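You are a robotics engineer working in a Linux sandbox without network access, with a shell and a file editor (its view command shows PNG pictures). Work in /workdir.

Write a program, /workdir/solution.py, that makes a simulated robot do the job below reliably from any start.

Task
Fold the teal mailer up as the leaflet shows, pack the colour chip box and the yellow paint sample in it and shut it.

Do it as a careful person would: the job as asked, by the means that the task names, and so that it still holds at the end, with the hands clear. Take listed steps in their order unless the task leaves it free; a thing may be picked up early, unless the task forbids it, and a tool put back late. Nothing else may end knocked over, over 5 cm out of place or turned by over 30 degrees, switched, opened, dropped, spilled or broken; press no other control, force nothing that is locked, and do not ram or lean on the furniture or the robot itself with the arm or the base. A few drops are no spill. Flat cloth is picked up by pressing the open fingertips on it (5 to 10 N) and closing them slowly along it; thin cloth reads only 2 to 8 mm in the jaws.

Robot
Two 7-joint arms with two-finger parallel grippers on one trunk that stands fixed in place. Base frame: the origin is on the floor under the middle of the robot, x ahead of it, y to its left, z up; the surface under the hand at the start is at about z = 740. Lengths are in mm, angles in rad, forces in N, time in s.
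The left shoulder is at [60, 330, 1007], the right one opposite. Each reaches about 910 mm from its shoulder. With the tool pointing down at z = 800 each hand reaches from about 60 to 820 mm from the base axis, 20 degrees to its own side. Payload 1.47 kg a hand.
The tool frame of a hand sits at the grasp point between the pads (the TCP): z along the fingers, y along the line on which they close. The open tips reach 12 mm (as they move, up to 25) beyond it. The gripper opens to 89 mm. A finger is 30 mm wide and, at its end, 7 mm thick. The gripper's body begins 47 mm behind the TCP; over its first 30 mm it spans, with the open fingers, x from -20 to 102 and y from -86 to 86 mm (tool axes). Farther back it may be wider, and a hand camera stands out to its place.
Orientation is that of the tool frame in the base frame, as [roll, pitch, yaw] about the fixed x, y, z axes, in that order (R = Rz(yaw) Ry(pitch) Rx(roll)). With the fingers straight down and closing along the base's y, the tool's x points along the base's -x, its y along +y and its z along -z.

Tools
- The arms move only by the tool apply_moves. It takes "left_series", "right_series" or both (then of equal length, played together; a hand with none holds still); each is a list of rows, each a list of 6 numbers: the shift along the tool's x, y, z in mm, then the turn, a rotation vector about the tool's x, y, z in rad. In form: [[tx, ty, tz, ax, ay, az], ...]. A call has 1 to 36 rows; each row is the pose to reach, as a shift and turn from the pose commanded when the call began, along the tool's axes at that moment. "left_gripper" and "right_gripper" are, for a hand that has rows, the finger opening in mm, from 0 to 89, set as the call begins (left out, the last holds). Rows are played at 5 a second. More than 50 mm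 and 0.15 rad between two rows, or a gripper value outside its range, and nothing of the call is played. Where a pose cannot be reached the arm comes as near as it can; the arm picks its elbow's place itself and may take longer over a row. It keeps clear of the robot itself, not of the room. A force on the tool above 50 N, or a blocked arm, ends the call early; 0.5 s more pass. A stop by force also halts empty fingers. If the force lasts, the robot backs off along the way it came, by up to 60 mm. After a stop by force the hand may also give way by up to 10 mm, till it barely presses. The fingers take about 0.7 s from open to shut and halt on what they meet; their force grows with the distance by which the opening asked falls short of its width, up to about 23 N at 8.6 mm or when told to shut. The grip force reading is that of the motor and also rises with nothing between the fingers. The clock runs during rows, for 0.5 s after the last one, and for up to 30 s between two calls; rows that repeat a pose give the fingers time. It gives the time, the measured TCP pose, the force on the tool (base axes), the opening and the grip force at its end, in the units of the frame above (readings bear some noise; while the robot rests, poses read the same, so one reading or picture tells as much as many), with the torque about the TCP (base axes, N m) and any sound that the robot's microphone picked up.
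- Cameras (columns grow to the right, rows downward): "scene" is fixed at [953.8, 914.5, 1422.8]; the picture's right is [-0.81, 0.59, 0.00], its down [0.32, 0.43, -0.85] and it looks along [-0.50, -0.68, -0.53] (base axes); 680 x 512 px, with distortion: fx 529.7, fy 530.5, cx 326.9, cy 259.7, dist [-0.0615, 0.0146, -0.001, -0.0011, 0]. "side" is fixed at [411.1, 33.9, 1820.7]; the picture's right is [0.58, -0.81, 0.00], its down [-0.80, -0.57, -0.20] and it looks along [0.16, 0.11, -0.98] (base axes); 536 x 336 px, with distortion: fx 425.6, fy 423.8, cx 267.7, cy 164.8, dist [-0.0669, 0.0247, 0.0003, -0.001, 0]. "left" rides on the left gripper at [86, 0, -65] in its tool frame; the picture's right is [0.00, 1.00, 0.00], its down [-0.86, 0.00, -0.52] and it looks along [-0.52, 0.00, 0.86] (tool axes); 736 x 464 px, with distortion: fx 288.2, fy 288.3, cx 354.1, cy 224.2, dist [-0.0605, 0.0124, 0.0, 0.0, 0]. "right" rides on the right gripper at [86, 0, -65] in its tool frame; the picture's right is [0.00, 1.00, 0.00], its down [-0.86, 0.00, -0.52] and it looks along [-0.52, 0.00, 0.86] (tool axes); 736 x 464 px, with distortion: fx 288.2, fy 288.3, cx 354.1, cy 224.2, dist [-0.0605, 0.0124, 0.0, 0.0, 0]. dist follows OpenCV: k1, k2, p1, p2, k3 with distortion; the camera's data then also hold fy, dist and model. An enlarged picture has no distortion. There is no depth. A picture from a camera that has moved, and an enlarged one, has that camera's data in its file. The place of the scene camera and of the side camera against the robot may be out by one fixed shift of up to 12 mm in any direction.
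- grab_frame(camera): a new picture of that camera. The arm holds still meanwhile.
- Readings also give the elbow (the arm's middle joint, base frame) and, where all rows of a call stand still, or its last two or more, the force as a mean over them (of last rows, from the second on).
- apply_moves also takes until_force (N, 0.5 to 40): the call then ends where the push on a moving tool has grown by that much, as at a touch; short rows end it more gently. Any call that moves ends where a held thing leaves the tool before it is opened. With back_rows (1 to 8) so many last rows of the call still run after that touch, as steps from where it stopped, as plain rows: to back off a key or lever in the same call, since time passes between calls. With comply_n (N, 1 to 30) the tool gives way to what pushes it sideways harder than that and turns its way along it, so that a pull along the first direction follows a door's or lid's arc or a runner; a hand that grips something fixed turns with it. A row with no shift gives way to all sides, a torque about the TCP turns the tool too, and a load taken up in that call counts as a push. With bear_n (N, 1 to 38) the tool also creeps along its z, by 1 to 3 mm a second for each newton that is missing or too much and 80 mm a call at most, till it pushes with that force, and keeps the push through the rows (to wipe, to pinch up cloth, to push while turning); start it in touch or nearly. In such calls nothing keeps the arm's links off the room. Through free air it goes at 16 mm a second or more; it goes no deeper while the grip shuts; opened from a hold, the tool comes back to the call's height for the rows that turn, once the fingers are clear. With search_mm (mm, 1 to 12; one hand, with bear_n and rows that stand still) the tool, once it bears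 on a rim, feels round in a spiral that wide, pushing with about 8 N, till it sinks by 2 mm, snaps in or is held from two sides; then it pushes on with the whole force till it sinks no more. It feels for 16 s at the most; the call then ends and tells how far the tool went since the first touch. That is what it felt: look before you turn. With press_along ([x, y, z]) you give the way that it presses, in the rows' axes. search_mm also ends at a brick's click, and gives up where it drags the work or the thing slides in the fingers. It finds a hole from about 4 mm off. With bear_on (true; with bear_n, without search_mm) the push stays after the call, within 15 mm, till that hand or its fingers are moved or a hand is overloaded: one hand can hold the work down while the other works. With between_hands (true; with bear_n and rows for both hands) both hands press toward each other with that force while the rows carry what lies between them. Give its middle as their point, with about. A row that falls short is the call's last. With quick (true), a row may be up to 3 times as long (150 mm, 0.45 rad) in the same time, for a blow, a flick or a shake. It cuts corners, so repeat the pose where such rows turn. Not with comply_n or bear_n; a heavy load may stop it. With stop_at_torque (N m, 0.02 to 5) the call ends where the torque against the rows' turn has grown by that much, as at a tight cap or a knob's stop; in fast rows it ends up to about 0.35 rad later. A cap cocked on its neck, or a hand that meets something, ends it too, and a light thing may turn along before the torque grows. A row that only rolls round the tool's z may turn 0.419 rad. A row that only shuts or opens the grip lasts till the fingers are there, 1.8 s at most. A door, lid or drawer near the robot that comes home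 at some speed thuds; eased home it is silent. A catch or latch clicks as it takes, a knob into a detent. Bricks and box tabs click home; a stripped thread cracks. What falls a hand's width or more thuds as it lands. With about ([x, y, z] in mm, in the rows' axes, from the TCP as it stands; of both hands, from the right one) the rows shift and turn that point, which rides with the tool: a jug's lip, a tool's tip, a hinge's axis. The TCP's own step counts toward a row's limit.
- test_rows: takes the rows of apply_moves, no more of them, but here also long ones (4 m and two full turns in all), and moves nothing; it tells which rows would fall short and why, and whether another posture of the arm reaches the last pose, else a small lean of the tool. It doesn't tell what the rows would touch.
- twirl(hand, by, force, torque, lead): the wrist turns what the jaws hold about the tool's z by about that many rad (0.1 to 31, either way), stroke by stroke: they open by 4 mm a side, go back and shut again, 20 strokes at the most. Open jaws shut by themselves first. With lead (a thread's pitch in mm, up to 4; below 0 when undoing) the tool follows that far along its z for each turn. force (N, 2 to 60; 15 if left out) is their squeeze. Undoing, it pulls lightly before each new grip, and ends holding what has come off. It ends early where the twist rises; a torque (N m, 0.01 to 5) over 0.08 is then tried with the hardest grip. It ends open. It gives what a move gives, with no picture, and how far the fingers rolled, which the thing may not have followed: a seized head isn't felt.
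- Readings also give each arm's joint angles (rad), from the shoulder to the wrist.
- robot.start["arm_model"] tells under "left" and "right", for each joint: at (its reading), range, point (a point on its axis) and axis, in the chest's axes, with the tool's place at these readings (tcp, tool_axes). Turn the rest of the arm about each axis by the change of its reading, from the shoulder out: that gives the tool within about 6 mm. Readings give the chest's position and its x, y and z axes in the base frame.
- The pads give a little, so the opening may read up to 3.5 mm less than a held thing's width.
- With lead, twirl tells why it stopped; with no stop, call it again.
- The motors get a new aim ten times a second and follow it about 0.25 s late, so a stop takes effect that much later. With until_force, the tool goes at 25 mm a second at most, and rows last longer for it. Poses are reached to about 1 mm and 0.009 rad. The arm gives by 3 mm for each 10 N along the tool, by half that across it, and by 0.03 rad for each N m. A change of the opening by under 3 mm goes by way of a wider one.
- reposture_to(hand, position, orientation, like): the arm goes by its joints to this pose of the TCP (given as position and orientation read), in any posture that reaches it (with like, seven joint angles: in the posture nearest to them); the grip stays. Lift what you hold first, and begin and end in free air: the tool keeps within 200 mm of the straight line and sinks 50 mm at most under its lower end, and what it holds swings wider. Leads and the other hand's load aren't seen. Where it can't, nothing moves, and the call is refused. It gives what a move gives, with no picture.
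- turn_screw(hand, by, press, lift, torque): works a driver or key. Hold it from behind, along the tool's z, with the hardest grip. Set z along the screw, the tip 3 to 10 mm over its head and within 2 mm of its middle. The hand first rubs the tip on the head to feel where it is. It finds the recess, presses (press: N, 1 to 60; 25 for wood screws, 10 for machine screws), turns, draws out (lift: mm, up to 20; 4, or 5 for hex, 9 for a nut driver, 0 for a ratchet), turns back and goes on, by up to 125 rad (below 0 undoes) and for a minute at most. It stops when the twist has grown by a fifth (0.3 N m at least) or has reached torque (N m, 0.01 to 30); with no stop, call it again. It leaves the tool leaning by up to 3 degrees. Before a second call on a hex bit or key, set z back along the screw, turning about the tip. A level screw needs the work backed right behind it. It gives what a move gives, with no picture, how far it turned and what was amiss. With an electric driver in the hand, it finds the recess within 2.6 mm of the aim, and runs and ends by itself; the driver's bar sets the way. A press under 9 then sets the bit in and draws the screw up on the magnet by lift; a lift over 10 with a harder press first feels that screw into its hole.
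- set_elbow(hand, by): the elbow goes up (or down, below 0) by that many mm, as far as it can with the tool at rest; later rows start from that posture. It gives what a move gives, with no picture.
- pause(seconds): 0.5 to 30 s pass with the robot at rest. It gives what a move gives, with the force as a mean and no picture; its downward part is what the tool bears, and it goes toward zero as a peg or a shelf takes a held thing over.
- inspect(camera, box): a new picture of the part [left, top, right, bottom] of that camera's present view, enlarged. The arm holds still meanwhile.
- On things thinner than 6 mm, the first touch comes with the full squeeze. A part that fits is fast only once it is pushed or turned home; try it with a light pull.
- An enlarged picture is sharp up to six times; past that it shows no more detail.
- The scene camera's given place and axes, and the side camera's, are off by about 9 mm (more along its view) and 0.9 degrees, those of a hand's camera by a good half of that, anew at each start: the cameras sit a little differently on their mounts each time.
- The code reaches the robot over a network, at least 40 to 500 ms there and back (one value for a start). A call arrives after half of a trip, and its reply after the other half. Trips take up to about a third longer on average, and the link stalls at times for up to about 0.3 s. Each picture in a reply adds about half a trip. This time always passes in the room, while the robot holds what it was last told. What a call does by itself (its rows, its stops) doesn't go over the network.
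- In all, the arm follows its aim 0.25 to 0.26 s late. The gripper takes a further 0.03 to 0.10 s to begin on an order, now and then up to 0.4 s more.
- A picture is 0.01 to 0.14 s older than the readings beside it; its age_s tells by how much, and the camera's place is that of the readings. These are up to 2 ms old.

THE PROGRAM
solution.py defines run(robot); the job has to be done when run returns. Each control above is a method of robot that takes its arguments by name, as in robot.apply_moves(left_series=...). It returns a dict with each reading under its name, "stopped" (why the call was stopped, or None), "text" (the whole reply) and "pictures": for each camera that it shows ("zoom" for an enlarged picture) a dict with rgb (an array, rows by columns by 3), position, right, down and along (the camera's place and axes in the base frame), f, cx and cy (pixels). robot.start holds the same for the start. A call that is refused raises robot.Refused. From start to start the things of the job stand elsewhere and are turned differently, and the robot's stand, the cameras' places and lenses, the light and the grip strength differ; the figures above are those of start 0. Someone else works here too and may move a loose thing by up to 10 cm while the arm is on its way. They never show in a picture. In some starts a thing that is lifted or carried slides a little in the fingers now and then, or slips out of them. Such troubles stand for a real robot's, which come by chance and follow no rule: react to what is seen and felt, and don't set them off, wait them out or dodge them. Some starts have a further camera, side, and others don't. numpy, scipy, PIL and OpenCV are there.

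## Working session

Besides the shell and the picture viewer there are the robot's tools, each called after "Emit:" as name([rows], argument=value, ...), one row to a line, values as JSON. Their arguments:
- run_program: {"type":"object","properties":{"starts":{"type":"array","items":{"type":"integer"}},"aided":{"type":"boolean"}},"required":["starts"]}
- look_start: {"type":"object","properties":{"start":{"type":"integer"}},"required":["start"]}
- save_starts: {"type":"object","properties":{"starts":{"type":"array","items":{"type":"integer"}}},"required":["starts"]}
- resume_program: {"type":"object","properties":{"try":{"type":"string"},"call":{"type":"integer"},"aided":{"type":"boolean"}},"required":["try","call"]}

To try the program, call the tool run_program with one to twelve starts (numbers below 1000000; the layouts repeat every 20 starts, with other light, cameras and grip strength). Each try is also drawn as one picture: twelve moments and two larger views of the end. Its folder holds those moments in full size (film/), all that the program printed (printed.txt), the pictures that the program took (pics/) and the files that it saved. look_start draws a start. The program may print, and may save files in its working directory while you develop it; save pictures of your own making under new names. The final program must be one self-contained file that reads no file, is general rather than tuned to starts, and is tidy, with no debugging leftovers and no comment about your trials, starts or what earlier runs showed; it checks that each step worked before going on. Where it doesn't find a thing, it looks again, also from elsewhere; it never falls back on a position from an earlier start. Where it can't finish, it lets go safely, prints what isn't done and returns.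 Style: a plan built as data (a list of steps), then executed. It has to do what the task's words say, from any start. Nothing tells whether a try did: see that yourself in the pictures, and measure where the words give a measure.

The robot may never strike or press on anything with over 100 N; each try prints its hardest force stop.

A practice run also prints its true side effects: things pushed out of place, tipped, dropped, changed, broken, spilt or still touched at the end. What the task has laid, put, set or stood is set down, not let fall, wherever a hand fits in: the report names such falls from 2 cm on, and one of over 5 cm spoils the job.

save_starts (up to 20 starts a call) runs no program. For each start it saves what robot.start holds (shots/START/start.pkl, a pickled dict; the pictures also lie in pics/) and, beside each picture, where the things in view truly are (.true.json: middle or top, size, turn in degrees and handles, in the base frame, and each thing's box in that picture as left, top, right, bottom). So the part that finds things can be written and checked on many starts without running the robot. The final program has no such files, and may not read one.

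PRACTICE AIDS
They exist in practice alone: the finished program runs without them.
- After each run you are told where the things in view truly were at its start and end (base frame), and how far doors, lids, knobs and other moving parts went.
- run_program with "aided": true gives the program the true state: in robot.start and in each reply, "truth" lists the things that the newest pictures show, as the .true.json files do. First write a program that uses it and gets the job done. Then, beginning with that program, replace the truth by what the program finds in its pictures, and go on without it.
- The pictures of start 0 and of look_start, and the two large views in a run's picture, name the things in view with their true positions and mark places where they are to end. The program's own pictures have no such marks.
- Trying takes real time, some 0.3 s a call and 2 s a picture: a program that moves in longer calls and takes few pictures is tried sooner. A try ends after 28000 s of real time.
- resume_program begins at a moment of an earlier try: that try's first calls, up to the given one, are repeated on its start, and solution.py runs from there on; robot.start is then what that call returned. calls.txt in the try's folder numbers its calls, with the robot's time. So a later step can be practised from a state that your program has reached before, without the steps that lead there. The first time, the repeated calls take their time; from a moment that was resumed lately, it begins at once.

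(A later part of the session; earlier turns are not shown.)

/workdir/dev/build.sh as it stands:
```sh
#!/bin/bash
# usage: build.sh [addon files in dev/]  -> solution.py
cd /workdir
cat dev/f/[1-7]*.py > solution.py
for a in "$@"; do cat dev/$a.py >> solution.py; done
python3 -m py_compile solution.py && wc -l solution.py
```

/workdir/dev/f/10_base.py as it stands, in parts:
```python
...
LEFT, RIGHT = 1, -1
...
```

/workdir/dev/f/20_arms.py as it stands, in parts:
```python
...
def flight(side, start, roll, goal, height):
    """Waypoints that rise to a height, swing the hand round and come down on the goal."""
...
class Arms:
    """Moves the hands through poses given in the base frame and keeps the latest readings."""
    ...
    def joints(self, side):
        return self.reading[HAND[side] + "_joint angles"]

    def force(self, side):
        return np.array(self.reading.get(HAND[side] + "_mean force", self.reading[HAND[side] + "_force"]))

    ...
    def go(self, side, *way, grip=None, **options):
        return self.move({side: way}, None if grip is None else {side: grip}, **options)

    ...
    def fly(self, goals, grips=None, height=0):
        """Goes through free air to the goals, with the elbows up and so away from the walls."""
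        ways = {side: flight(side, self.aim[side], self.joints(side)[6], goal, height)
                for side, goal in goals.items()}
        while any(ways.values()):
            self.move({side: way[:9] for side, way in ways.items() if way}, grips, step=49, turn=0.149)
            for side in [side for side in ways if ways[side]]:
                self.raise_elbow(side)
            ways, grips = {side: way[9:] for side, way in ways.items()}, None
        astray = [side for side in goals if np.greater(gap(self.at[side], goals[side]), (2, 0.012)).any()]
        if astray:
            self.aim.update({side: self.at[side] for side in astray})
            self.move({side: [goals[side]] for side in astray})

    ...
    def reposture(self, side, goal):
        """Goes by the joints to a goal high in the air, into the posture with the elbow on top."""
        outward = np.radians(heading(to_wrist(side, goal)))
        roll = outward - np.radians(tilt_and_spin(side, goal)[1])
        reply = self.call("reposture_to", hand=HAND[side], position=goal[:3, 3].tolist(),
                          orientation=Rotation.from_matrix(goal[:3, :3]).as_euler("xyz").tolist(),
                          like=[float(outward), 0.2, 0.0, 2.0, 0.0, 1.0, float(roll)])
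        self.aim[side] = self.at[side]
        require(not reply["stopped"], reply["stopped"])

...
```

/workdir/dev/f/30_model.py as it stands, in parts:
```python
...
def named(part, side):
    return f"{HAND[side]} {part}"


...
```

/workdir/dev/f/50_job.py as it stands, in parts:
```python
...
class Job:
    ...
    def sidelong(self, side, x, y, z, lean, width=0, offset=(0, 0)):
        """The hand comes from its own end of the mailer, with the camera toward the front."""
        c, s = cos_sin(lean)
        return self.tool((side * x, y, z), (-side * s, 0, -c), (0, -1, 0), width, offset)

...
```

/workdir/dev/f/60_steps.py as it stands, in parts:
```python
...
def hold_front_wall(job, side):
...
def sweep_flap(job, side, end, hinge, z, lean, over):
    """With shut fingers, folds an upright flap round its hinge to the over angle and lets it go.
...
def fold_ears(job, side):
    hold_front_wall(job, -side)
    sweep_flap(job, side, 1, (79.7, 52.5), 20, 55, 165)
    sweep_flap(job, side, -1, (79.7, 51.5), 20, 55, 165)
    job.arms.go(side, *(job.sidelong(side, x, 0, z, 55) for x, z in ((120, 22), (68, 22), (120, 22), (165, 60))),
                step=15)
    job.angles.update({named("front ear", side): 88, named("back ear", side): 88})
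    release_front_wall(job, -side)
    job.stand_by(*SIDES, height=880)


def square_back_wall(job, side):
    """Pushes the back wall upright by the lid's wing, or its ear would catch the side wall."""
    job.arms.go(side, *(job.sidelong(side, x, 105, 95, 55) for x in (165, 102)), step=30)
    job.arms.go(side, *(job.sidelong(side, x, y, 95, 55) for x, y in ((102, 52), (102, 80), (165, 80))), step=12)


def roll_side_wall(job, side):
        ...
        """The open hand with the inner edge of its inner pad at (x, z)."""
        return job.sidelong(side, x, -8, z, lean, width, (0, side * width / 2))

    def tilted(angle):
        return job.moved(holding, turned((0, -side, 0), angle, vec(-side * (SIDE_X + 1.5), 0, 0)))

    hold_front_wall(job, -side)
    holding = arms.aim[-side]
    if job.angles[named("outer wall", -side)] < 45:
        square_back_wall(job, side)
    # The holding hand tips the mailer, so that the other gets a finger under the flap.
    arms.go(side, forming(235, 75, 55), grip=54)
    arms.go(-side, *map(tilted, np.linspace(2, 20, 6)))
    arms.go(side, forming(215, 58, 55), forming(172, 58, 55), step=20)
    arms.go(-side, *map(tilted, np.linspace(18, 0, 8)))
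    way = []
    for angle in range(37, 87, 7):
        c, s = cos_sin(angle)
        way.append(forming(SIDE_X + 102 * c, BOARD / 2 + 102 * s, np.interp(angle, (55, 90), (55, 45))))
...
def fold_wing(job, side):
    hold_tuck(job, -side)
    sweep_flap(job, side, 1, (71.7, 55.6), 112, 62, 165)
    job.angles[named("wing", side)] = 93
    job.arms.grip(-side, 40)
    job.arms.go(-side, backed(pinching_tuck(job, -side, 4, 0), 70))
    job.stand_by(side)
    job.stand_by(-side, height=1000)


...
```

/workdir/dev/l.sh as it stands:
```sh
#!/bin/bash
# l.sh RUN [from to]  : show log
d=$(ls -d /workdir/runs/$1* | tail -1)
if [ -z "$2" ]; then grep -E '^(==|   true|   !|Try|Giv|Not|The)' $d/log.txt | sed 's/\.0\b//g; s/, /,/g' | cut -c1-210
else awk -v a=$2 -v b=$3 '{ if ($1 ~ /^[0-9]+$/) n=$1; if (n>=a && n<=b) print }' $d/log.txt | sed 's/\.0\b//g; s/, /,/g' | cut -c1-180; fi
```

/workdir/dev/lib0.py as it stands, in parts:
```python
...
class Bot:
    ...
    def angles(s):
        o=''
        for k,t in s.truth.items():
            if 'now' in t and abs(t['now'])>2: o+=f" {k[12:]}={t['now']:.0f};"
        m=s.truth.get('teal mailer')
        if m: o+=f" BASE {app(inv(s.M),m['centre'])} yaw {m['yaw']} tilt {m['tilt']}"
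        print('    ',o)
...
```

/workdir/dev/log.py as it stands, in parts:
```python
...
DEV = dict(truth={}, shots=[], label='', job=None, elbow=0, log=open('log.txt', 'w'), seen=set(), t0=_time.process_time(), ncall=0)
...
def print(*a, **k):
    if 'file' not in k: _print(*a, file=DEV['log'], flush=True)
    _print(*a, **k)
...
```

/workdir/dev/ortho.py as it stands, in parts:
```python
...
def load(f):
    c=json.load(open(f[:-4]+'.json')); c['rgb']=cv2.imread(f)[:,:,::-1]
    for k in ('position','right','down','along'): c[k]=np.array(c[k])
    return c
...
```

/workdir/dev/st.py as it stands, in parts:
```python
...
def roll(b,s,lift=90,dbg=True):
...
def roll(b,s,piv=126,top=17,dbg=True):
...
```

```bash
cd /workdir && cat runs/046_start2/printed.txt | tail -70; cat shots/2/*/*.true.json 2>/dev/null | head -50; ls -R shots/2
```

```text
Trying to shut the lid: out of reach.
Giving up: out of reach.
Not done: shut the lid.
{"time_s": 0.0, "things": [{"name": "teal mailer", "centre": [550.0, 85.0, 741.0], "size": [166.0, 103.0, 3.0], "yaw": -78.0, "tilt": 0, "foot_top_z": [740.0, 743.0], "box": [131, 162, 285, 258]}, {"name": "colour chip box", "centre": [542.0, -325.0, 748.0], "size": [70.0, 45.0, 17.0], "yaw": -25.0, "tilt": 0, "foot_top_z": [740.0, 757.0]}, {"name": "teal mailer inside", "top": [554.0, 86.0, 743.0], "size": [122.0, 76.0], "yaw": -78.0}, {"name": "yellow paint sample", "centre": [589.0, 459.0, 750.0], "size": [76.0, 40.0, 20.0], "yaw": -58.0, "tilt": 0, "foot_top_z": [740.0, 760.0], "box": [468, 217, 528, 258]}, {"name": "teal mailer left inner wall", "centre": [514.0, 259.0, 741.0], "handles": [[509.0, 280.0, 741.0]], "moves": "turns", "axis": [0.98, 0.2, 0.0], "pivot": [519.0, 231.0, 741.0], "now": -0.0, "shut_open": [90.0, 0.0], "box": [311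, 146, 376, 227]}, {"name": "teal mailer left wall top", "centre": [520.0, 228.0, 741.0], "moves": "turns", "axis": [0.98, 0.2, 0.0], "pivot": [521.0, 224.0, 741.0], "now": -0.0, "shut_open": [90.0, 0.0], "box": [305, 154, 333, 228]}, {"name": "teal mailer left outer wall", "centre": [527.0, 196.0, 741.0], "moves": "turns", "axis": [0.98, 0.2, 0.0], "pivot": [533.0, 167.0, 741.0], "now": -0.0, "shut_open": [90.0, 0.0], "box": [255, 151, 329, 238]}, {"name": "teal mailer left front ear", "centre": [451.0, 169.0, 741.0], "handles": [[451.0, 186.0, 741.0]], "moves": "turns", "axis": [0.98, 0.2, 0.0], "pivot": [454.0, 147.0, 741.0], "now": -0.0, "shut_open": [90.0, 0.0], "box": [232, 110, 291, 162]}, {"name": "teal mailer left back ear", "centre": [607.0, 202.0, 741.0], "handles": [[600.0, 217.0, 741.0]], "moves": "turns", "axis": [0.98, 0.2, 0.0], "pivot": [614.0, 180.0, 741.0], "now": 0.0, "shut_open": [90.0, 0.0], "box": [283, 233, 325, 270]}, {"name": "teal mailer right front ear", "centre": [493.0, -32.0, 741.0], "handles": [[500.0, -47.0, 741.0]], "moves": "turns", "axis": [-0.98, -0.2, 0.0], "pivot": [486.0, -10.0, 741.0], "now": -0.0, "shut_open": [90.0, 0.0], "box": [80, 148, 132, 197]}, {"name": "teal mailer front wall", "centre": [471.0, 69.0, 741.0], "moves": "turns", "axis": [-0.2, 0.98, 0.0], "pivot": [500.0, 74.0, 741.0], "now": 0.0, "shut_open": [90.0, 0.0], "box": [103, 111, 254, 192]}, {"name": "teal mailer right inner wall", "centre": [586.0, -89.0, 741.0], "handles": [[591.0, -110.0, 741.0]], "moves": "turns", "axis": [-0.98, -0.2, 0.0], "pivot": [580.0, -61.0, 741.0], "now": -0.0, "shut_open": [90.0, 0.0], "box": [55, 204, 133, 268]}, {"name": "teal mailer right wall top", "centre": [580.0, -58.0, 741.0], "moves": "turns", "axis": [-0.98, -0.2, 0.0], "pivot":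 [579.0, -54.0, 741.0], "now": -0.0, "shut_open": [90.0, 0.0], "box": [90, 203, 136, 263]}, {"name": "teal mailer right outer wall", "centre": [573.0, -26.0, 741.0], "moves": "turns", "axis": [-0.98, -0.2, 0.0], "pivot": [567.0, 3.0, 741.0], "now": -0.0, "shut_open": [90.0, 0.0], "box": [91, 192, 173, 265]}, {"name": "teal mailer left lid wing", "centre": [688.0, 209.0, 741.0], "handles": [[694.0, 231.0, 741.0]], "moves": "turns", "axis": [0.98, 0.2, 0.0], "pivot": [691.0, 188.0, 741.0], "now": 0.0, "shut_open": [90.0, 0.0], "box": [291, 272, 337, 316]}, {"name": "teal mailer back wall", "centre": [629.0, 102.0, 741.0], "moves": "turns", "axis": [0.2, -0.98, 0.0], "pivot": [600.0, 95.0, 741.0], "now": -0.0, "shut_open": [90.0, 0.0], "box": [175, 237, 297, 289]}]}{"time_s": 0.0, "things": [{"name": "teal mailer", "centre": [550.0, 85.0, 741.0], "size": [166.0, 103.0, 3.0], "yaw": -78.0, "tilt": 0, "foot_top_z": [740.0, 743.0], "box": [455, 161, 577, 245]}, {"name": "colour chip box", "centre": [542.0, -325.0, 748.0], "size": [70.0, 45.0, 17.0], "yaw": -25.0, "tilt": 0, "foot_top_z": [740.0, 757.0], "box": [206, 175, 251, 231]}, {"name": "teal mailer inside", "top": [554.0, 86.0, 743.0], "size": [122.0, 76.0], "yaw": -78.0}, {"name": "yellow paint sample", "centre": [589.0, 459.0, 750.0], "size": [76.0, 40.0, 20.0], "yaw": -58.0, "tilt": 0, "foot_top_z": [740.0, 760.0], "box": [700, 215, 739, 245]}, {"name": "teal mailer left inner wall", "centre": [514.0, 259.0, 741.0], "handles": [[509.0, 280.0, 741.0]], "moves": "turns", "axis": [0.98, 0.2, 0.0], "pivot": [519.0, 231.0, 741.0], "now": -0.0, "shut_open": [90.0, 0.0], "box": [607, 149, 667, 217]}, {"name": "teal mailer left wall top", "centre": [520.0, 228.0, 741.0], "moves": "turns", "axis": [0.98, 0.2, 0.0], "pivot": [521.0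, 224.0, 741.0], "now": -0.0, "shut_open": [90.0, 0.0], "box": [603, 156, 625, 218]}, {"name": "teal mailer left outer wall", "centre": [527.0, 196.0, 741.0], "moves": "turns", "axis": [0.98, 0.2, 0.0], "pivot": [533.0, 167.0, 741.0], "now": -0.0, "shut_open": [90.0, 0.0], "box": [564, 153, 622, 227]}, {"name": "teal mailer left front ear", "centre": [451.0, 169.0, 741.0], "handles": [[451.0, 186.0, 741.0]], "moves": "turns", "axis": [0.98, 0.2, 0.0], "pivot": [454.0, 147.0, 741.0], "now": -0.0, "shut_open": [90.0, 0.0], "box": [574, 118, 617, 162]}, {"name": "teal mailer left back ear", "centre": [607.0, 202.0, 741.0], "handles": [[600.0, 217.0, 741.0]], "moves": "turns", "axis": [0.98, 0.2, 0.0], "pivot": [614.0, 180.0, 741.0], "now": 0.0, "shut_open": [90.0, 0.0], "box": [557, 223, 592, 256]}, {"name": "teal mailer right front ear", "centre": [493.0, -32.0, 741.0], "handles": [[500.0, -47.0, 741.0]], "moves": "turns", "axis": [-0.98, -0.2, 0.0], "pivot": [486.0, -10.0, 741.0], "now": -0.0, "shut_open": [90.0, 0.0], "box": [420, 144, 457, 188]}, {"name": "teal mailer front wall", "centre": [471.0, 69.0, 741.0], "moves": "turns", "axis": [-0.2, 0.98, 0.0], "pivot": [500.0, 74.0, 741.0], "now": 0.0, "shut_open": [90.0, 0.0], "box": [455, 117, 584, 186]}, {"name": "teal mailer right inner wall", "centre": [586.0, -89.0, 741.0], "handles": [[591.0, -110.0, 741.0]], "moves": "turns", "axis": [-0.98, -0.2, 0.0], "pivot": [580.0, -61.0, 741.0], "now": -0.0, "shut_open": [90.0, 0.0], "box": [369, 195, 414, 255]}, {"name": "teal mailer right wall top", "centre": [580.0, -58.0, 741.0], "moves": "turns", "axis": [-0.98, -0.2, 0.0], "pivot": [579.0, -54.0, 741.0], "now": -0.0, "shut_open": [90.0, 0.0], "box": [408, 194, 419, 250]}, {"name": "teal mailer right outer wall", "centre":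 [573.0, -26.0, 741.0], "moves": "turns", "axis": [-0.98, -0.2, 0.0], "pivot": [567.0, 3.0, 741.0], "now": -0.0, "shut_open": [90.0, 0.0], "box": [412, 185, 456, 252]}, {"name": "teal mailer left lid wing", "centre": [688.0, 209.0, 741.0], "handles": [[694.0, 231.0, 741.0]], "moves": "turns", "axis": [0.98, 0.2, 0.0], "pivot": [691.0, 188.0, 741.0], "now": 0.0, "shut_open": [90.0, 0.0], "box": [544, 257, 576, 297]}, {"name": "teal mailer back wall", "centre": [629.0, 102.0, 741.0], "moves": "turns", "axis": [0.2, -0.98, 0.0], "pivot": [600.0, 95.0, 741.0], "now": -0.0, "shut_open": [90.0, 0.0], "box": [458, 227, 563, 273]}]}{"time_s": 0.0, "things": [{"name": "teal mailer", "centre": [550.0, 85.0, 741.0], "size": [166.0, 103.0, 3.0], "yaw": -78.0, "tilt": 0, "foot_top_z": [740.0, 743.0], "box": [326, 243, 377, 303]}, {"name": "colour chip box", "centre": [542.0, -325.0, 748.0], "size": [70.0, 45.0, 17.0], "yaw": -25.0, "tilt": 0, "foot_top_z": [740.0, 757.0], "box": [360, 145, 390, 168]}, {"name": "teal mailer inside", "top": [554.0, 86.0, 743.0], "size": [122.0, 76.0], "yaw": -78.0}, {"name": "yellow paint sample", "centre": [589.0, 459.0, 750.0], "size": [76.0, 40.0, 20.0], "yaw": -58.0, "tilt": 0, "foot_top_z": [740.0, 760.0], "box": [283, 413, 314, 459]}, {"name": "teal mailer left inner wall", "centre": [514.0, 259.0, 741.0], "handles": [[509.0, 280.0, 741.0]], "moves": "turns", "axis": [0.98, 0.2, 0.0], "pivot": [519.0, 231.0, 741.0], "now": -0.0, "shut_open": [90.0, 0.0], "box": [330, 329, 380, 357]}, {"name": "teal mailer left wall top", "centre": [520.0, 228.0, 741.0], "moves": "turns", "axis": [0.98, 0.2, 0.0], "pivot": [521.0, 224.0, 741.0], "now": -0.0, "shut_open": [90.0, 0.0], "box": [330, 326, 378, 330]}, {"name": "teal mailer left outer wall", "centre": [527.0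, 196.0, 741.0], "moves": "turns", "axis": [0.98, 0.2, 0.0], "pivot": [533.0, 167.0, 741.0], "now": -0.0, "shut_open": [90.0, 0.0], "box": [328, 302, 380, 328]}, {"name": "teal mailer left front ear", "centre": [451.0, 169.0, 741.0], "handles": [[451.0, 186.0, 741.0]], "moves": "turns", "axis": [0.98, 0.2, 0.0], "pivot": [454.0, 147.0, 741.0], "now": -0.0, "shut_open": [90.0, 0.0], "box": [378, 300, 404, 320]}, {"name": "teal mailer left back ear", "centre": [607.0, 202.0, 741.0], "handles": [[600.0, 217.0, 741.0]], "moves": "turns", "axis": [0.98, 0.2, 0.0], "pivot": [614.0, 180.0, 741.0], "now": 0.0, "shut_open": [90.0, 0.0], "box": [302, 301, 328, 322]}, {"name": "teal mailer right front ear", "centre": [493.0, -32.0, 741.0], "handles": [[500.0, -47.0, 741.0]], "moves": "turns", "axis": [-0.98, -0.2, 0.0], "pivot": [486.0, -10.0, 741.0], "now": -0.0, "shut_open": [90.0, 0.0], "box": [371, 230, 385, 245]}, {"name": "teal mailer front wall", "centre": [471.0, 69.0, 741.0], "moves": "turns", "axis": [-0.2, 0.98, 0.0], "pivot": [500.0, 74.0, 741.0], "now": 0.0, "shut_open": [90.0, 0.0], "box": [370, 244, 397, 301]}, {"name": "teal mailer right inner wall", "centre": [586.0, -89.0, 741.0], "handles": [[591.0, -110.0, 741.0]], "moves": "turns", "axis": [-0.98, -0.2, 0.0], "pivot": [580.0, -61.0, 741.0], "now": -0.0, "shut_open": [90.0, 0.0], "box": [327, 206, 367, 223]}, {"name": "teal mailer right wall top", "centre": [580.0, -58.0, 741.0], "moves": "turns", "axis": [-0.98, -0.2, 0.0], "pivot": [579.0, -54.0, 741.0], "now": -0.0, "shut_open": [90.0, 0.0], "box": [327, 223, 367, 225]}, {"name": "teal mailer right outer wall", "centre": [573.0, -26.0, 741.0], "moves": "turns", "axis": [-0.98, -0.2, 0.0], "pivot": [567.0, 3.0, 741.0], "now": -0.0, "shut_open": [90.0, 0.0], "box":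 [325, 225, 370, 244]}, {"name": "teal mailer left lid wing", "centre": [688.0, 209.0, 741.0], "handles": [[694.0, 231.0, 741.0]], "moves": "turns", "axis": [0.98, 0.2, 0.0], "pivot": [691.0, 188.0, 741.0], "now": 0.0, "shut_open": [90.0, 0.0], "box": [257, 299, 299, 320]}, {"name": "teal mailer back wall", "centre": [629.0, 102.0, 741.0], "moves": "turns", "axis": [0.2, -0.98, 0.0], "pivot": [600.0, 95.0, 741.0], "now": -0.0, "shut_open": [90.0, 0.0], "box": [300, 245, 329, 303]}]}{"time_s": 0.0, "things": [{"name": "teal mailer", "centre": [550.0, 85.0, 741.0], "size": [166.0, 103.0, 3.0], "yaw": -78.0, "tilt": 0, "foot_top_z": [740.0, 743.0], "box": [258, 140, 303, 185]}, {"name": "colour chip box", "centre": [542.0, -325.0, 748.0], "size": [70.0, 45.0, 17.0], "yaw": -25.0, "tilt": 0, "foot_top_z": [740.0, 757.0], "box": [331, 246, 340, 258]}, {"name": "teal mailer inside", "top": [554.0, 86.0, 743.0], "size": [122.0, 76.0], "yaw": -78.0}, {"name": "yellow paint sample", "centre": [589.0, 459.0, 750.0], "size": [76.0, 40.0, 20.0], "yaw": -58.0, "tilt": 0, "foot_top_z": [740.0, 760.0], "box": [243, 85, 256, 96]}, {"name": "teal mailer left inner wall", "centre": [514.0, 259.0, 741.0], "handles": [[509.0, 280.0, 741.0]], "moves": "turns", "axis": [0.98, 0.2, 0.0], "pivot": [519.0, 231.0, 741.0], "now": -0.0, "shut_open": [90.0, 0.0], "box": [242, 121, 266, 143]}, {"name": "teal mailer left wall top", "centre": [520.0, 228.0, 741.0], "moves": "turns", "axis": [0.98, 0.2, 0.0], "pivot": [521.0, 224.0, 741.0], "now": -0.0, "shut_open": [90.0, 0.0], "box": [249, 130, 268, 144]}, {"name": "teal mailer left outer wall", "centre": [527.0, 196.0, 741.0], "moves": "turns", "axis": [0.98, 0.2, 0.0], "pivot": [533.0, 167.0, 741.0], "now": -0.0, "shut_open": [90.0, 0.0], "box": [249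, 131, 276, 154]}, {"name": "teal mailer left front ear", "centre": [451.0, 169.0, 741.0], "handles": [[451.0, 186.0, 741.0]], "moves": "turns", "axis": [0.98, 0.2, 0.0], "pivot": [454.0, 147.0, 741.0], "now": -0.0, "shut_open": [90.0, 0.0], "box": [244, 148, 258, 163]}, {"name": "teal mailer left back ear", "centre": [607.0, 202.0, 741.0], "handles": [[600.0, 217.0, 741.0]], "moves": "turns", "axis": [0.98, 0.2, 0.0], "pivot": [614.0, 180.0, 741.0], "now": 0.0, "shut_open": [90.0, 0.0], "box": [271, 127, 287, 140]}, {"name": "teal mailer right front ear", "centre": [493.0, -32.0, 741.0], "handles": [[500.0, -47.0, 741.0]], "moves": "turns", "axis": [-0.98, -0.2, 0.0], "pivot": [486.0, -10.0, 741.0], "now": -0.0, "shut_open": [90.0, 0.0], "box": [273, 184, 288, 196]}, {"name": "teal mailer front wall", "centre": [471.0, 69.0, 741.0], "moves": "turns", "axis": [-0.2, 0.98, 0.0], "pivot": [500.0, 74.0, 741.0], "now": 0.0, "shut_open": [90.0, 0.0], "box": [248, 155, 283, 193]}, {"name": "teal mailer right inner wall", "centre": [586.0, -89.0, 741.0], "handles": [[591.0, -110.0, 741.0]], "moves": "turns", "axis": [-0.98, -0.2, 0.0], "pivot": [580.0, -61.0, 741.0], "now": -0.0, "shut_open": [90.0, 0.0], "box": [308, 181, 322, 193]}, {"name": "teal mailer right wall top", "centre": [580.0, -58.0, 741.0], "moves": "turns", "axis": [-0.98, -0.2, 0.0], "pivot": [579.0, -54.0, 741.0], "now": -0.0, "shut_open": [90.0, 0.0]}, {"name": "teal mailer right outer wall", "centre": [573.0, -26.0, 741.0], "moves": "turns", "axis": [-0.98, -0.2, 0.0], "pivot": [567.0, 3.0, 741.0], "now": -0.0, "shut_open": [90.0, 0.0], "box": [284, 169, 312, 190]}, {"name": "teal mailer left lid wing", "centre": [688.0, 209.0, 741.0], "handles": [[694.0, 231.0, 741.0]], "moves": "turns", "axis": [0.98, 0.2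, 0.0], "pivot": [691.0, 188.0, 741.0], "now": 0.0, "shut_open": [90.0, 0.0], "box": [288, 116, 304, 134]}, {"name": "teal mailer back wall", "centre": [629.0, 102.0, 741.0], "moves": "turns", "axis": [0.2, -0.98, 0.0], "pivot": [600.0, 95.0, 741.0], "now": -0.0, "shut_open": [90.0, 0.0], "box": [277, 133, 312, 168]}]}shots/2:
pics
start.pkl

shots/2/pics:
000_left.json
000_left.png
000_left.true.json
000_right.json
000_right.png
000_right.true.json
000_scene.json
000_scene.png
000_scene.true.json
000_side.json
000_side.png
000_side.true.json
```

```bash
cd /workdir && python3 -c "
import pickle,numpy as np
for k in (0,2,7):
  s=pickle.load(open(f'shots/{k}/start.pkl','rb'))
  for h in ('left','right'):
    m=s['arm_model'][h]
    js=m['joints'] if isinstance(m,dict) and 'joints' in m else m
    print(k,h,[ (round(j['at'],2),np.round(j['range'],1).tolist(),np.round(j['axis'],1).tolist()) for j in js][::2])
"; sed -n 1,60p dev/geo.py | grep -n "class Arm" ; grep -n -A22 "class Arm" dev/geo.py; dev/l.sh 046 325 343
```

```text
105:class Arm:
106-    def __init__(s,h):
107-        m=_m[h]; s.at=np.array(m['at']); s.pt=np.array(m['point'])+[0,0,1007]; s.ax=np.array([unit(a) for a in m['axis']]); s.lim=np.array(m['range'])
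108-        s.T0=pose(np.array(m['tool_axes']).T,np.array(m['tcp'])+[0,0,1007]); s.h=h
109-    def fk(s,q):
110-        G=np.eye(4); P=[];X=[]
111-        for i in range(7):
112-            P.append(app(G,s.pt[i])); X.append(G[:3,:3]@s.ax[i])
113-            R=Ro.from_rotvec(s.ax[i]*(q[i]-s.at[i])).as_matrix(); G=G@pose(R,s.pt[i]-R@s.pt[i])
114-        return G@s.T0,np.array(P),np.array(X)
115-    def ik(s,T,q,n=40):
116-        q=np.array(q,float)
117-        for i in range(n):
118-            G,P,X=s.fk(q); e=np.r_[(T[:3,3]-G[:3,3])/300,Ro.from_matrix(T[:3,:3]@G[:3,:3].T).as_rotvec()]
119-            if np.linalg.norm(e)<5e-4: break
120-            J=np.vstack([np.cross(X,G[:3,3]-P).T/300,X.T]); fr=np.ones(7)
121-            for k in range(2):
122-                Jf=J*fr; dq=Jf.T@np.linalg.solve(Jf@Jf.T+1e-4*np.eye(6),e); bad=((q+dq<s.lim[:,0])|(q+dq>s.lim[:,1]))
123-                if not bad.any(): break
124-                fr[bad]=0
125-            dq*=min(1,0.3/(1e-9+np.abs(dq).max())); q=np.clip(q+dq,s.lim[:,0],s.lim[:,1])
126-        return q,np.linalg.norm(e)
127-    def path(s,Ts,q):
  325 shut_lid L[-0.3,-16.6,84.8] F[1.4,-1,2.8] w48.2 q6=1.4 E-211
  326 shut_lid L[-0.5,-20.9,77.9] F[0.3,-1,0.9] w48.5 q6=1.6 E-211
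  327 shut_lid L[-0.1,-20.6,75.5] F[0.3,-4.1,5.3] w49.3 q6=1.4 R[10.4,66.6,37.2] F[1.3,3,-0.4] w0.3 q6=0.4 E-209
  328 shut_lid L[-0.1,-22.2,72.7] F[-0.7,-3.2,4] w49.3 q6=1.2 R[10.3,66.5,37.2] F[-0.4,2.6,-0.7] w0.3 q6=0.4 E-209
  329 shut_lid L[0.2,-23.2,70.3] F[0.5,-2.7,5.8] w49.3 q6=1 R[10.4,66.3,37.1] F[1.1,2.5,-0.5] w0.3 q6=0.4 E-208
   ! 330 stopped in row 4 (left hand): the held thing left the tool; the commanded pose is now the measured one
  330 shut_lid L[-0.2,-23.3,66.2] F[-1.5,-0.4,1.7] w48.5 q6=0.9 E-208
  331 shut_lid L[0.1,-22.3,64.1] F[1.1,0,3.1] w48.5 q6=0.9 E-208
  332 shut_lid L[-1.7,-18.6,61.9] F[1.6,2.9,6.4] w49.3 q6=0.7 E-208
  333 shut_lid L[-0.7,-21.3,119.5] F[0.4,0,0.3] w48 q6=0.8 R[-40,115.7,77.4] F[-0.8,-0.2,0.4] w0.3 q6=0.4 E-270
  334 shut_lid R[-140.6,115.7,97.2] F[0.6,0.5,0.2] w0.3 q6=0.4 E-338
  335 fly<stand_by L[36.2,-11.7,122.7] F[-0.5,0.6,-0.6] w0 q6=0.6 R[-175.7,45.9,141.5] F[0.4,-0.1,-0.6] w0.3 q6=0.8 E-326
  336 fly<stand_by L[75.8,-0.2,128.6] F[0.1,-0.4,0] w0 q6=1.1 R[-189.2,21.3,150] F[-0.4,0.5,0.1] w0.3 q6=1.1 E-293
   elbow left [ 115.  148. 1238.] [ 116.  152. 1240.] 
   ! 338 left hand out of reach,approached as far as the arm can: row 2 (row 2: joint 7 at its end (1 is at the shoulder); short by 4 mm and 0.087 rad)
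  338 fly<stand_by L[80.7,0.7,130] F[0.3,0,0.3] w0 q6=1.6 E-293
Trying to shut the lid: out of reach.
  339 grip<clear_hands L[81.2,1.3,128.4] F[-0.1,0,-0.2] w12 q6=1.6 E-293
  340 clear_hands L[102,8.5,185.4] F[-0.8,-0.7,-0.1] w12 q6=1.7 E-293
  341 grip<clear_hands R[-188.3,21.3,149.7] F[0,-0.1,-0.3] w11.9 q6=1.1 E-293
  342 clear_hands R[-230.4,20.9,191.6] F[-0.3,0.2,-0.2] w11.9 q6=1.2 E-315
   ! 343 left hand out of reach,approached as far as the arm can: row 2 (row 2: joint 7 at its end (1 is at the shoulder); short by 28 mm and 0.017 rad)
  343 fly<stand_by L[101.8,8.3,209.3] F[0.4,0.6,-0.1] w0 q6=1.9 R[-230.9,19,242.3] F[-0.1,-0.2,-0.6] w0.1 q6=1.3 E-332
Giving up: out of reach.
Not done: shut the lid.Traceback (most recent call last):
  File "<string>", line 8, in <module>
    print(k,h,[ (round(j['at'],2),np.round(j['range'],1).tolist(),np.round(j['axis'],1).tolist()) for j in js][::2])
                       ~^^^^^^
TypeError: string indices must be integers, not 'str'
```

```bash
cd /workdir && python3 -c "
import pickle,numpy as np
for k in (0,2,7,13):
  s=pickle.load(open(f'shots/{k}/start.pkl','rb'))
  for h in ('left','right'):
    m=s['arm_model'][h]
    print(k,h,np.round(m['at'],2).tolist(),np.round(s[h+'_joint angles'],2).tolist(),np.round(m['axis'],1)[[0,2,4,6],2].tolist(), np.round(m['range'],1).tolist() if k==0 else '')
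"; grep -n reposture runs/046_start2/calls.txt runs/045_start9/calls.txt | head; head -12 runs/046_start2/log.txt | cut -c1-200
```

```text
0 left [-0.56, -0.28, -0.3, 2.11, -0.08, 1.3, 2.31] [-0.56, -0.28, -0.3, 2.11, -0.08, 1.3, 2.31] [-1.0, -1.0, 0.3, 1.0] [[-3.1, 3.1], [-2.0, 2.1], [-3.1, 3.1], [-0.1, 3.2], [-3.1, 3.1], [-1.7, 3.1], [-3.1, 3.1]]
0 right [0.53, -0.07, 0.0, 2.06, 0.0, 1.15, -2.61] [0.52, -0.07, 0.0, 2.06, 0.0, 1.16, -2.62] [1.0, 1.0, -0.4, -1.0] [[-3.1, 3.1], [-2.0, 2.1], [-3.1, 3.1], [-0.1, 3.2], [-3.1, 3.1], [-1.7, 3.1], [-3.1, 3.1]]
2 left [1.45, -0.6, -1.07, 2.17, -0.54, 1.33, -2.53] [1.45, -0.6, -1.07, 2.17, -0.54, 1.33, -2.53] [-1.0, -0.8, 0.2, 1.0] 
2 right [1.46, -0.31, -0.88, 2.03, -0.25, 1.32, -2.47] [1.46, -0.31, -0.87, 2.04, -0.25, 1.32, -2.48] [1.0, 1.0, -0.2, -1.0] 
7 left [1.99, -0.84, -1.51, 1.75, -0.84, 1.5, -2.55] [1.99, -0.84, -1.51, 1.74, -0.84, 1.5, -2.55] [-1.0, -0.7, 0.1, 1.0] 
7 right [1.46, -0.31, -0.91, 2.15, -0.26, 1.19, -2.47] [1.46, -0.31, -0.91, 2.15, -0.26, 1.19, -2.48] [1.0, 1.0, -0.4, -1.0] 
13 left [1.41, -0.37, -1.03, 2.14, -0.34, 1.21, -2.61] [1.41, -0.37, -1.03, 2.14, -0.34, 1.21, -2.61] [-1.0, -0.9, 0.3, 1.0] 
13 right [1.46, -0.31, -0.91, 2.15, -0.26, 1.2, -2.47] [1.46, -0.31, -0.91, 2.15, -0.26, 1.2, -2.48] [1.0, 1.0, -0.4, -1.0] 
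runs/046_start2/calls.txt:1:1 5.8 s reposture_to
runs/046_start2/calls.txt:2:2 10.7 s reposture_to
runs/045_start9/calls.txt:1:1 6.0 s reposture_to
runs/045_start9/calls.txt:2:2 11.2 s reposture_to
  3 look_around L[-119.9, 64.7, 215.9] F[-0.3, 0.1, 0.0] w0.0 q6=1.8 R[223.9, -6.4, 216.6] F[0.2, -0.1, -0.2] w0.1 q6=1.1 E-302
  6 fly<stand_by L[-126.2, 65.3, 181.9] F[-0.0, -0.1, -0.4] w0.0 q6=1.8 R[229.6, -6.7, 181.7] F[0.2, -0.1, -0.3] w0.1 q6=1.0 E-323
   elbow left [ 218.  145. 1175.] [ 184.  284. 1275.] 
  8 fly<stand_by L[-134.5, 67.2, 150.3] F[0.0, 0.6, 0.1] w0.0 q6=1.3 R[238.2, -8.7, 149.9] F[-0.0, -0.2, -0.3] w0.1 q6=1.0 E-353
== find the mailer and the goods call 13 t=21 cpu=0 E-394 clicks 0 M(550.0,85.0,-78.4)  | (589.0,459.0,-58.0) (542.0,-325.0,-25.0)
   true M(550.0,85.0,-78.4)  | (589.0,459.0,-58.0) (542.0,-325.0,-25.0)
  14 fly<raise_front_wall L[-48.0, 47.7, 135.9] F[-0.4, 0.1, 0.3] w0.0 q6=1.3 R[133.6, -50.1, 125.3] F[-0.4, 0.1, -0.2] w45.3 q6=0.7 E-300
  15 fly<raise_front_wall L[38.0, 28.0, 123.7] F[0.4, -0.6, -0.3] w0.0 q6=1.3 R[27.1, -91.0, 101.9] F[-0.7, 0.5, 0.1] w45.3 q6=0.8 E-241
  16 fly<raise_front_wall L[34.9, 29.0, 23.6] F[-0.4, -0.5, 0.5] w0.0 q6=1.2 R[27.9, -91.4, 70.7] F[0.2, 0.3, -1.0] w45.3 q6=0.7 E-234
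  17 fly<raise_front_wall L[38.1, 29.2, 26.6] F[-0.7, -0.5, -0.7] w0.0 q6=1.2 E-234
  18 touch<hold_down L[38.6, 28.6, 13.5] F[-0.8, 0.2, 0.7] w0.0 q6=1.2 E-234
  19 hold_down<raise_front_wall L[38.4, 28.0, 13.2] F[0.3, 0.0, 19.4] w0.0 q6=1.2 E-234
```

```bash
cd /workdir && dev/l.sh 046 | grep -v '^   true' | cut -c1-230; dev/l.sh 046 79 136 | grep -v fly | cut -c1-150
```

```text
== find the mailer and the goods call 13 t=21 cpu=0 E-394 clicks 0 M(550,85,-78.4)  | (589,459,-58) (542,-325,-25)
== fold up the front wall call 48 t=93 cpu=1 E-351 clicks 0 M(541,40,90) FW=81 | (589,459,-58) (542,-325,-25)
   ! 71 stopped in row 3 (right hand): the held thing left the tool; the commanded pose is now the measured one
== fold up the back wall call 78 t=155 cpu=1 E-352 clicks 0 M(542,40,89.6) FW=81 BW=87 Lbe=-12 Rbe=-12 | (589,459,-58) (542,-325,-25)
== fold in the right ears call 98 t=199 cpu=1 E-392 clicks 0 M(541,40,89.3) FW=81 BW=87 Lbe=-12 Rfe=85 Rbe=82 | (589,459,-58) (542,-325,-25)
== fold in the left ears call 117 t=242 cpu=2 E-350 clicks 0 M(540,40,89.3) FW=81 BW=87 Lfe=87 Lbe=66 Rfe=85 Rbe=82 | (589,459,-58) (542,-325,-25)
== fold in the left ears call 136 t=285 cpu=2 E-347 clicks 0 M(539,40,89.3) FW=81 BW=87 Lfe=91 Lbe=85 Rfe=85 Rbe=82 | (589,459,-58) (542,-325,-25)
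   ! 160 heard: click
== roll in the left side wall call 169 t=342 cpu=2 E-347 clicks 1 M(538,42,89.3) FW=81 BW=87 Lfe=89 Lbe=89 Lh1=90 Lh2=87 Lh3=93 Rfe=85 Rbe=82 Rh1=7 | (589,459,-58) (542,-325,-25)
   ! 192 heard: click
== roll in the right side wall call 203 t=397 cpu=2 E-411 clicks 2 M(537,40,89.3) FW=81 BW=87 Lfe=89 Lbe=89 Lh1=90 Lh2=86 Lh3=93 Rfe=89 Rbe=89 Rh1=90 Rh2=94 Rh3=85 | (589,459,-58) (542,-325,-25)
== pack the yellow paint sample call 228 t=439 cpu=3 E-330 clicks 2 M(537,40,89.3) FW=81 BW=87 Lfe=89 Lbe=89 Lh1=90 Lh2=86 Lh3=93 Rfe=89 Rbe=89 Rh1=90 Rh2=94 Rh3=85 | (536,80,2) (542,-325,-25)
== pack the colour chip box call 248 t=473 cpu=3 E-333 clicks 2 M(538,38,88.9) FW=81 BW=87 Lfe=89 Lbe=89 Lh1=90 Lh2=86 Lh3=93 Rfe=89 Rbe=89 Rh1=90 Rh2=94 Rh3=85 | (536,79,2) (533,15,-1)
== fold the lid's left wing call 265 t=506 cpu=3 E-331 clicks 2 M(542,37,88.9) FW=81 BW=87 Lfe=89 Lbe=89 Lh1=90 Lh2=86 Lh3=93 Lwing=87 Rfe=89 Rbe=89 Rh1=90 Rh2=94 Rh3=85 | (541,78,1) (537,13,-2)
== fold the lid's right wing call 283 t=540 cpu=3 E-344 clicks 2 M(547,38,88.9) FW=81 BW=87 Lfe=89 Lbe=89 Lh1=90 Lh2=86 Lh3=93 Lwing=87 Rfe=89 Rbe=89 Rh1=90 Rh2=94 Rh3=85 Rwing=89 | (545,79,1) (541,15,-2)
== fold the tuck flap call 305 t=578 cpu=3 E-344 clicks 2 M(546,39,88.9) FW=81 BW=87 lid=-11 tuck=55 Lfe=89 Lbe=89 Lh1=90 Lh2=86 Lh3=93 Lwing=87 Rfe=89 Rbe=89 Rh1=90 Rh2=93 Rh3=86 Rwing=89 | (545,79,1) (540,15,
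   ! 330 stopped in row 4 (left hand): the held thing left the tool; the commanded pose is now the measured one
   ! 338 left hand out of reach,approached as far as the arm can: row 2 (row 2: joint 7 at its end (1 is at the shoulder); short by 4 mm and 0.087 rad)
Trying to shut the lid: out of reach.
   ! 343 left hand out of reach,approached as far as the arm can: row 2 (row 2: joint 7 at its end (1 is at the shoulder); short by 28 mm and 0.017 rad)
Giving up: out of reach.
Not done: shut the lid.
   elbow left [ 248.  216. 1208.] [ 256.  277. 1221.] 
  82 hold_front_wall<fold_ears L[36.5,-56.2,30.9] F[0.3,0.9,0.7] w40 q6=0.9 E-348
  83 grip<hold_front_wall L[36.6,-55.7,30.1] F[0,-0.1,0.2] w2.6 q6=0.9 E-348
  84 hold_front_wall<fold_ears L[37.7,-51.2,30.7] F[0.4,-0.3,0.4] w2.6 q6=0.7 E-349
  85 sweep_flap<fold_ears R[-117.4,90.3,21.2] F[0.7,-0.4,0] w0 q6=0.7 E-382
  86 sweep_flap<fold_ears R[-48,26.6,21.3] F[-2,-0.6,-1.1] w0 q6=0.6 E-361
  87 sweep_flap<fold_ears R[-158.6,5,45.4] F[-0.3,0.6,-0.2] w0 q6=0.8 E-389
  88 sweep_flap<fold_ears R[-118.6,-91.5,21.3] F[-0.6,-0.5,0.4] w0 q6=0.8 E-375
  89 sweep_flap<fold_ears R[-47.5,-24.8,20.4] F[0.6,0,0.3] w0 q6=0.6 E-357
  90 sweep_flap<fold_ears R[-158.5,-1.7,45.2] F[0.6,0.4,-0.2] w0 q6=0.8 E-392
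  91 fold_ears R[-165.9,1.2,60.4] F[-0.7,1.1,0.4] w0 q6=0.8 E-388
  92 grip<release_front_wall L[37.5,-51.1,30.7] F[-0.1,-0.2,-0.1] w30 q6=0.7 E-390
  93 release_front_wall<fold_ears L[68.1,-49.7,93.7] F[0,-0.1,0] w30 q6=0.8 E-390
== fold in the right ears call 98 t=199 cpu=1 E-392 clicks 0 M(541,40,89.3) FW=81 BW=87 Lbe=-12 Rfe=85 Rbe=82 | (589,459,-58) (542,-325,-25)
   true M(541,40,89.3) Rfe=85 Rbe=82 FW=81 BW=75 Lbe=-12 | (589,459,-58) (542,-325,-25)
  101 hold_front_wall<fold_ears R[-37.6,-54.3,31.3] F[-0.3,-0.3,0.4] w40 q6=0.8 E-278
  102 grip<hold_front_wall R[-37.2,-53.8,31.1] F[0.2,-0,0.1] w2.6 q6=0.8 E-275
  103 hold_front_wall<fold_ears R[-37.5,-50.3,31.4] F[0.2,-0.5,0.4] w2.6 q6=0.6 E-275
  104 sweep_flap<fold_ears L[121.5,91.5,19.6] F[0.2,-0.5,-0.3] w0 q6=1 E-275
  105 sweep_flap<fold_ears L[48.2,27,19.3] F[0.7,0,0.3] w0 q6=0.9 E-278
  106 sweep_flap<fold_ears L[156.6,3.7,44.1] F[0.7,-0.9,0.6] w0 q6=1.1 E-278
  107 sweep_flap<fold_ears L[118.2,-89.1,18.8] F[-0.9,-0.6,-0.8] w0 q6=1.1 E-278
  108 sweep_flap<fold_ears L[47.5,-25.6,19.5] F[0.1,0.8,0.4] w0 q6=0.9 E-278
  109 sweep_flap<fold_ears L[158.3,-3.4,44.2] F[0.2,0,0.6] w0 q6=1.1 E-275
  110 fold_ears L[166.2,-1.2,59.8] F[-0.6,-0.3,-0.6] w0 q6=1.1 E-275
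  111 grip<release_front_wall R[-37.2,-50.4,31] F[-0.2,0,-0] w29.8 q6=0.6 E-275
  112 release_front_wall<fold_ears R[-67.6,-49.6,94.4] F[0.5,-0.4,-0.4] w29.8 q6=0.7 E-291
== fold in the left ears call 117 t=242 cpu=2 E-350 clicks 0 M(540,40,89.3) FW=81 BW=87 Lfe=87 Lbe=66 Rfe=85 Rbe=82 | (589,459,-58) (542,-325,-25)
   true M(540,40,89.3) Rfe=85 Rbe=82 Lfe=87 FW=81 BW=73 Lbe=66 | (589,459,-58) (542,-325,-25)
  120 hold_front_wall<fold_ears R[-37.4,-54.8,32.4] F[0.1,1,0.5] w40.1 q6=0.8 E-274
  121 grip<hold_front_wall R[-37.6,-54.5,31.5] F[0.1,0.1,0] w2.8 q6=0.8 E-274
  122 hold_front_wall<fold_ears R[-38.1,-50.5,31.7] F[0.4,0.5,-0.4] w2.8 q6=0.6 E-272
  123 sweep_flap<fold_ears L[120.2,90.8,18.8] F[0.1,0.2,0.3] w0 q6=1 E-272
  124 sweep_flap<fold_ears L[48.3,26.8,19.5] F[0.1,-0.1,0.3] w0 q6=0.9 E-272
  125 sweep_flap<fold_ears L[157.4,5,45.2] F[-0.2,0.4,0.2] w0 q6=1.1 E-272
  126 sweep_flap<fold_ears L[119.2,-90.8,20.2] F[-0.3,-0.4,0.2] w0 q6=1.1 E-272
  127 sweep_flap<fold_ears L[48,-25,19.7] F[-0.2,1.1,0.7] w0 q6=0.9 E-272
  128 sweep_flap<fold_ears L[157,-4.3,42.4] F[-0.5,-0.5,0.8] w0 q6=1.1 E-274
  129 fold_ears L[165,-0.6,60.3] F[-0.4,-0.9,0.5] w0 q6=1.1 E-274
  130 grip<release_front_wall R[-37.8,-50.3,31.6] F[0,0.1,0] w30 q6=0.6 E-274
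  131 release_front_wall<fold_ears R[-69.8,-50.3,95.8] F[0.8,0.7,0.1] w30 q6=0.7 E-288
== fold in the left ears call 136 t=285 cpu=2 E-347 clicks 0 M(539,40,89.3) FW=81 BW=87 Lfe=91 Lbe=85 Rfe=85 Rbe=82 | (589,459,-58) (542,-325,-25)
   true M(539,40,89.3) Rfe=85 Rbe=82 Lfe=91 FW=81 BW=70 Lbe=85 | (589,459,-58) (542,-325,-25)
```

```bash
cd /workdir && python3 - <<'E'
import re
def sub(f,a,b):
    s=open(f).read(); assert s.count(a)==1,(f,a,s.count(a)); open(f,'w').write(s.replace(a,b))
f='dev/f/20_arms.py'
sub(f,'''    def force(self, side):''','''    def roll(self, side):
        """The last joint's angle; the left arm is a mirror image of the right one."""
        return -side * self.joints(side)[6]

    def force(self, side):''')
sub(f,"flight(side, self.aim[side], self.joints(side)[6], goal, height)","flight(side, self.aim[side], self.roll(side), goal, height)")
sub(f,"like=[float(outward), 0.2, 0.0, 2.0, 0.0, 1.0, float(roll)])","like=[float(-side * outward), 0.2, 0.0, 2.0, 0.0, 1.0, float(-side * roll)])")
f='dev/f/60_steps.py'
sub(f,'''    hold_front_wall(job, -side)
    sweep_flap(job, side, 1, (79.7, 52.5), 20, 55, 165)''','''    hold_front_wall(job, -side)
    square_back_wall(job, side)
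    sweep_flap(job, side, 1, (79.7, 54), 20, 55, 165)''')
sub(f,'''    job.arms.go(side, *(job.sidelong(side, x, 105, 95, 55) for x in (165, 102)), step=30)
''','''    if job.angles["back wall"] >= 83:
        return
    job.arms.go(side, *(job.sidelong(side, x, 105, 95, 55) for x in (165, 102)), step=30)
''')
sub(f,'''((102, 52), (102, 80), (165, 80))), step=12)
''','''((102, 52), (102, 80), (165, 80))), step=12)
    job.angles["back wall"] = 85
''')
sub(f,'''    if job.angles[named("outer wall", -side)] < 45:
        square_back_wall(job, side)
''','''    square_back_wall(job, side)
''')
sub(f,'''job.angles.update({named("front ear", side): 88, named("back ear", side): 88})''','''job.angles.update({named("front ear", side): 88, named("back ear", side): 88, "back wall": 76})''')
sub(f,"(71.7, 55.6), 112, 62, 165)","(71.7, 55.6), 112, 62, 167)")
E
cat > dev/stop.py <<'E'
DEV['stop'] = 'fold up the back'
E
python3 dev/mock.py - 2 1 2>&1 | cut -c1-200 | head -40; dev/build.sh aid log stop
```

```text
2 524s 255 calls way [] push 0 scoop [522.0, -1.0, 28.0] parked [[589.0, 459.0], [542.0, -325.0]] []
     ('wall', 'roll_side_wall:827') (np.float64(-421.5), 'elbow')
     ('wall', 'roll_side_wall:829') (np.float64(-420.8), 'elbow')
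1 582s 285 calls way ['yel', 'col'] push 120 scoop [764.0, -1.0, -28.0] parked [[540.0, 345.0], [540.0, -265.0]] []
1221 solution.py
```

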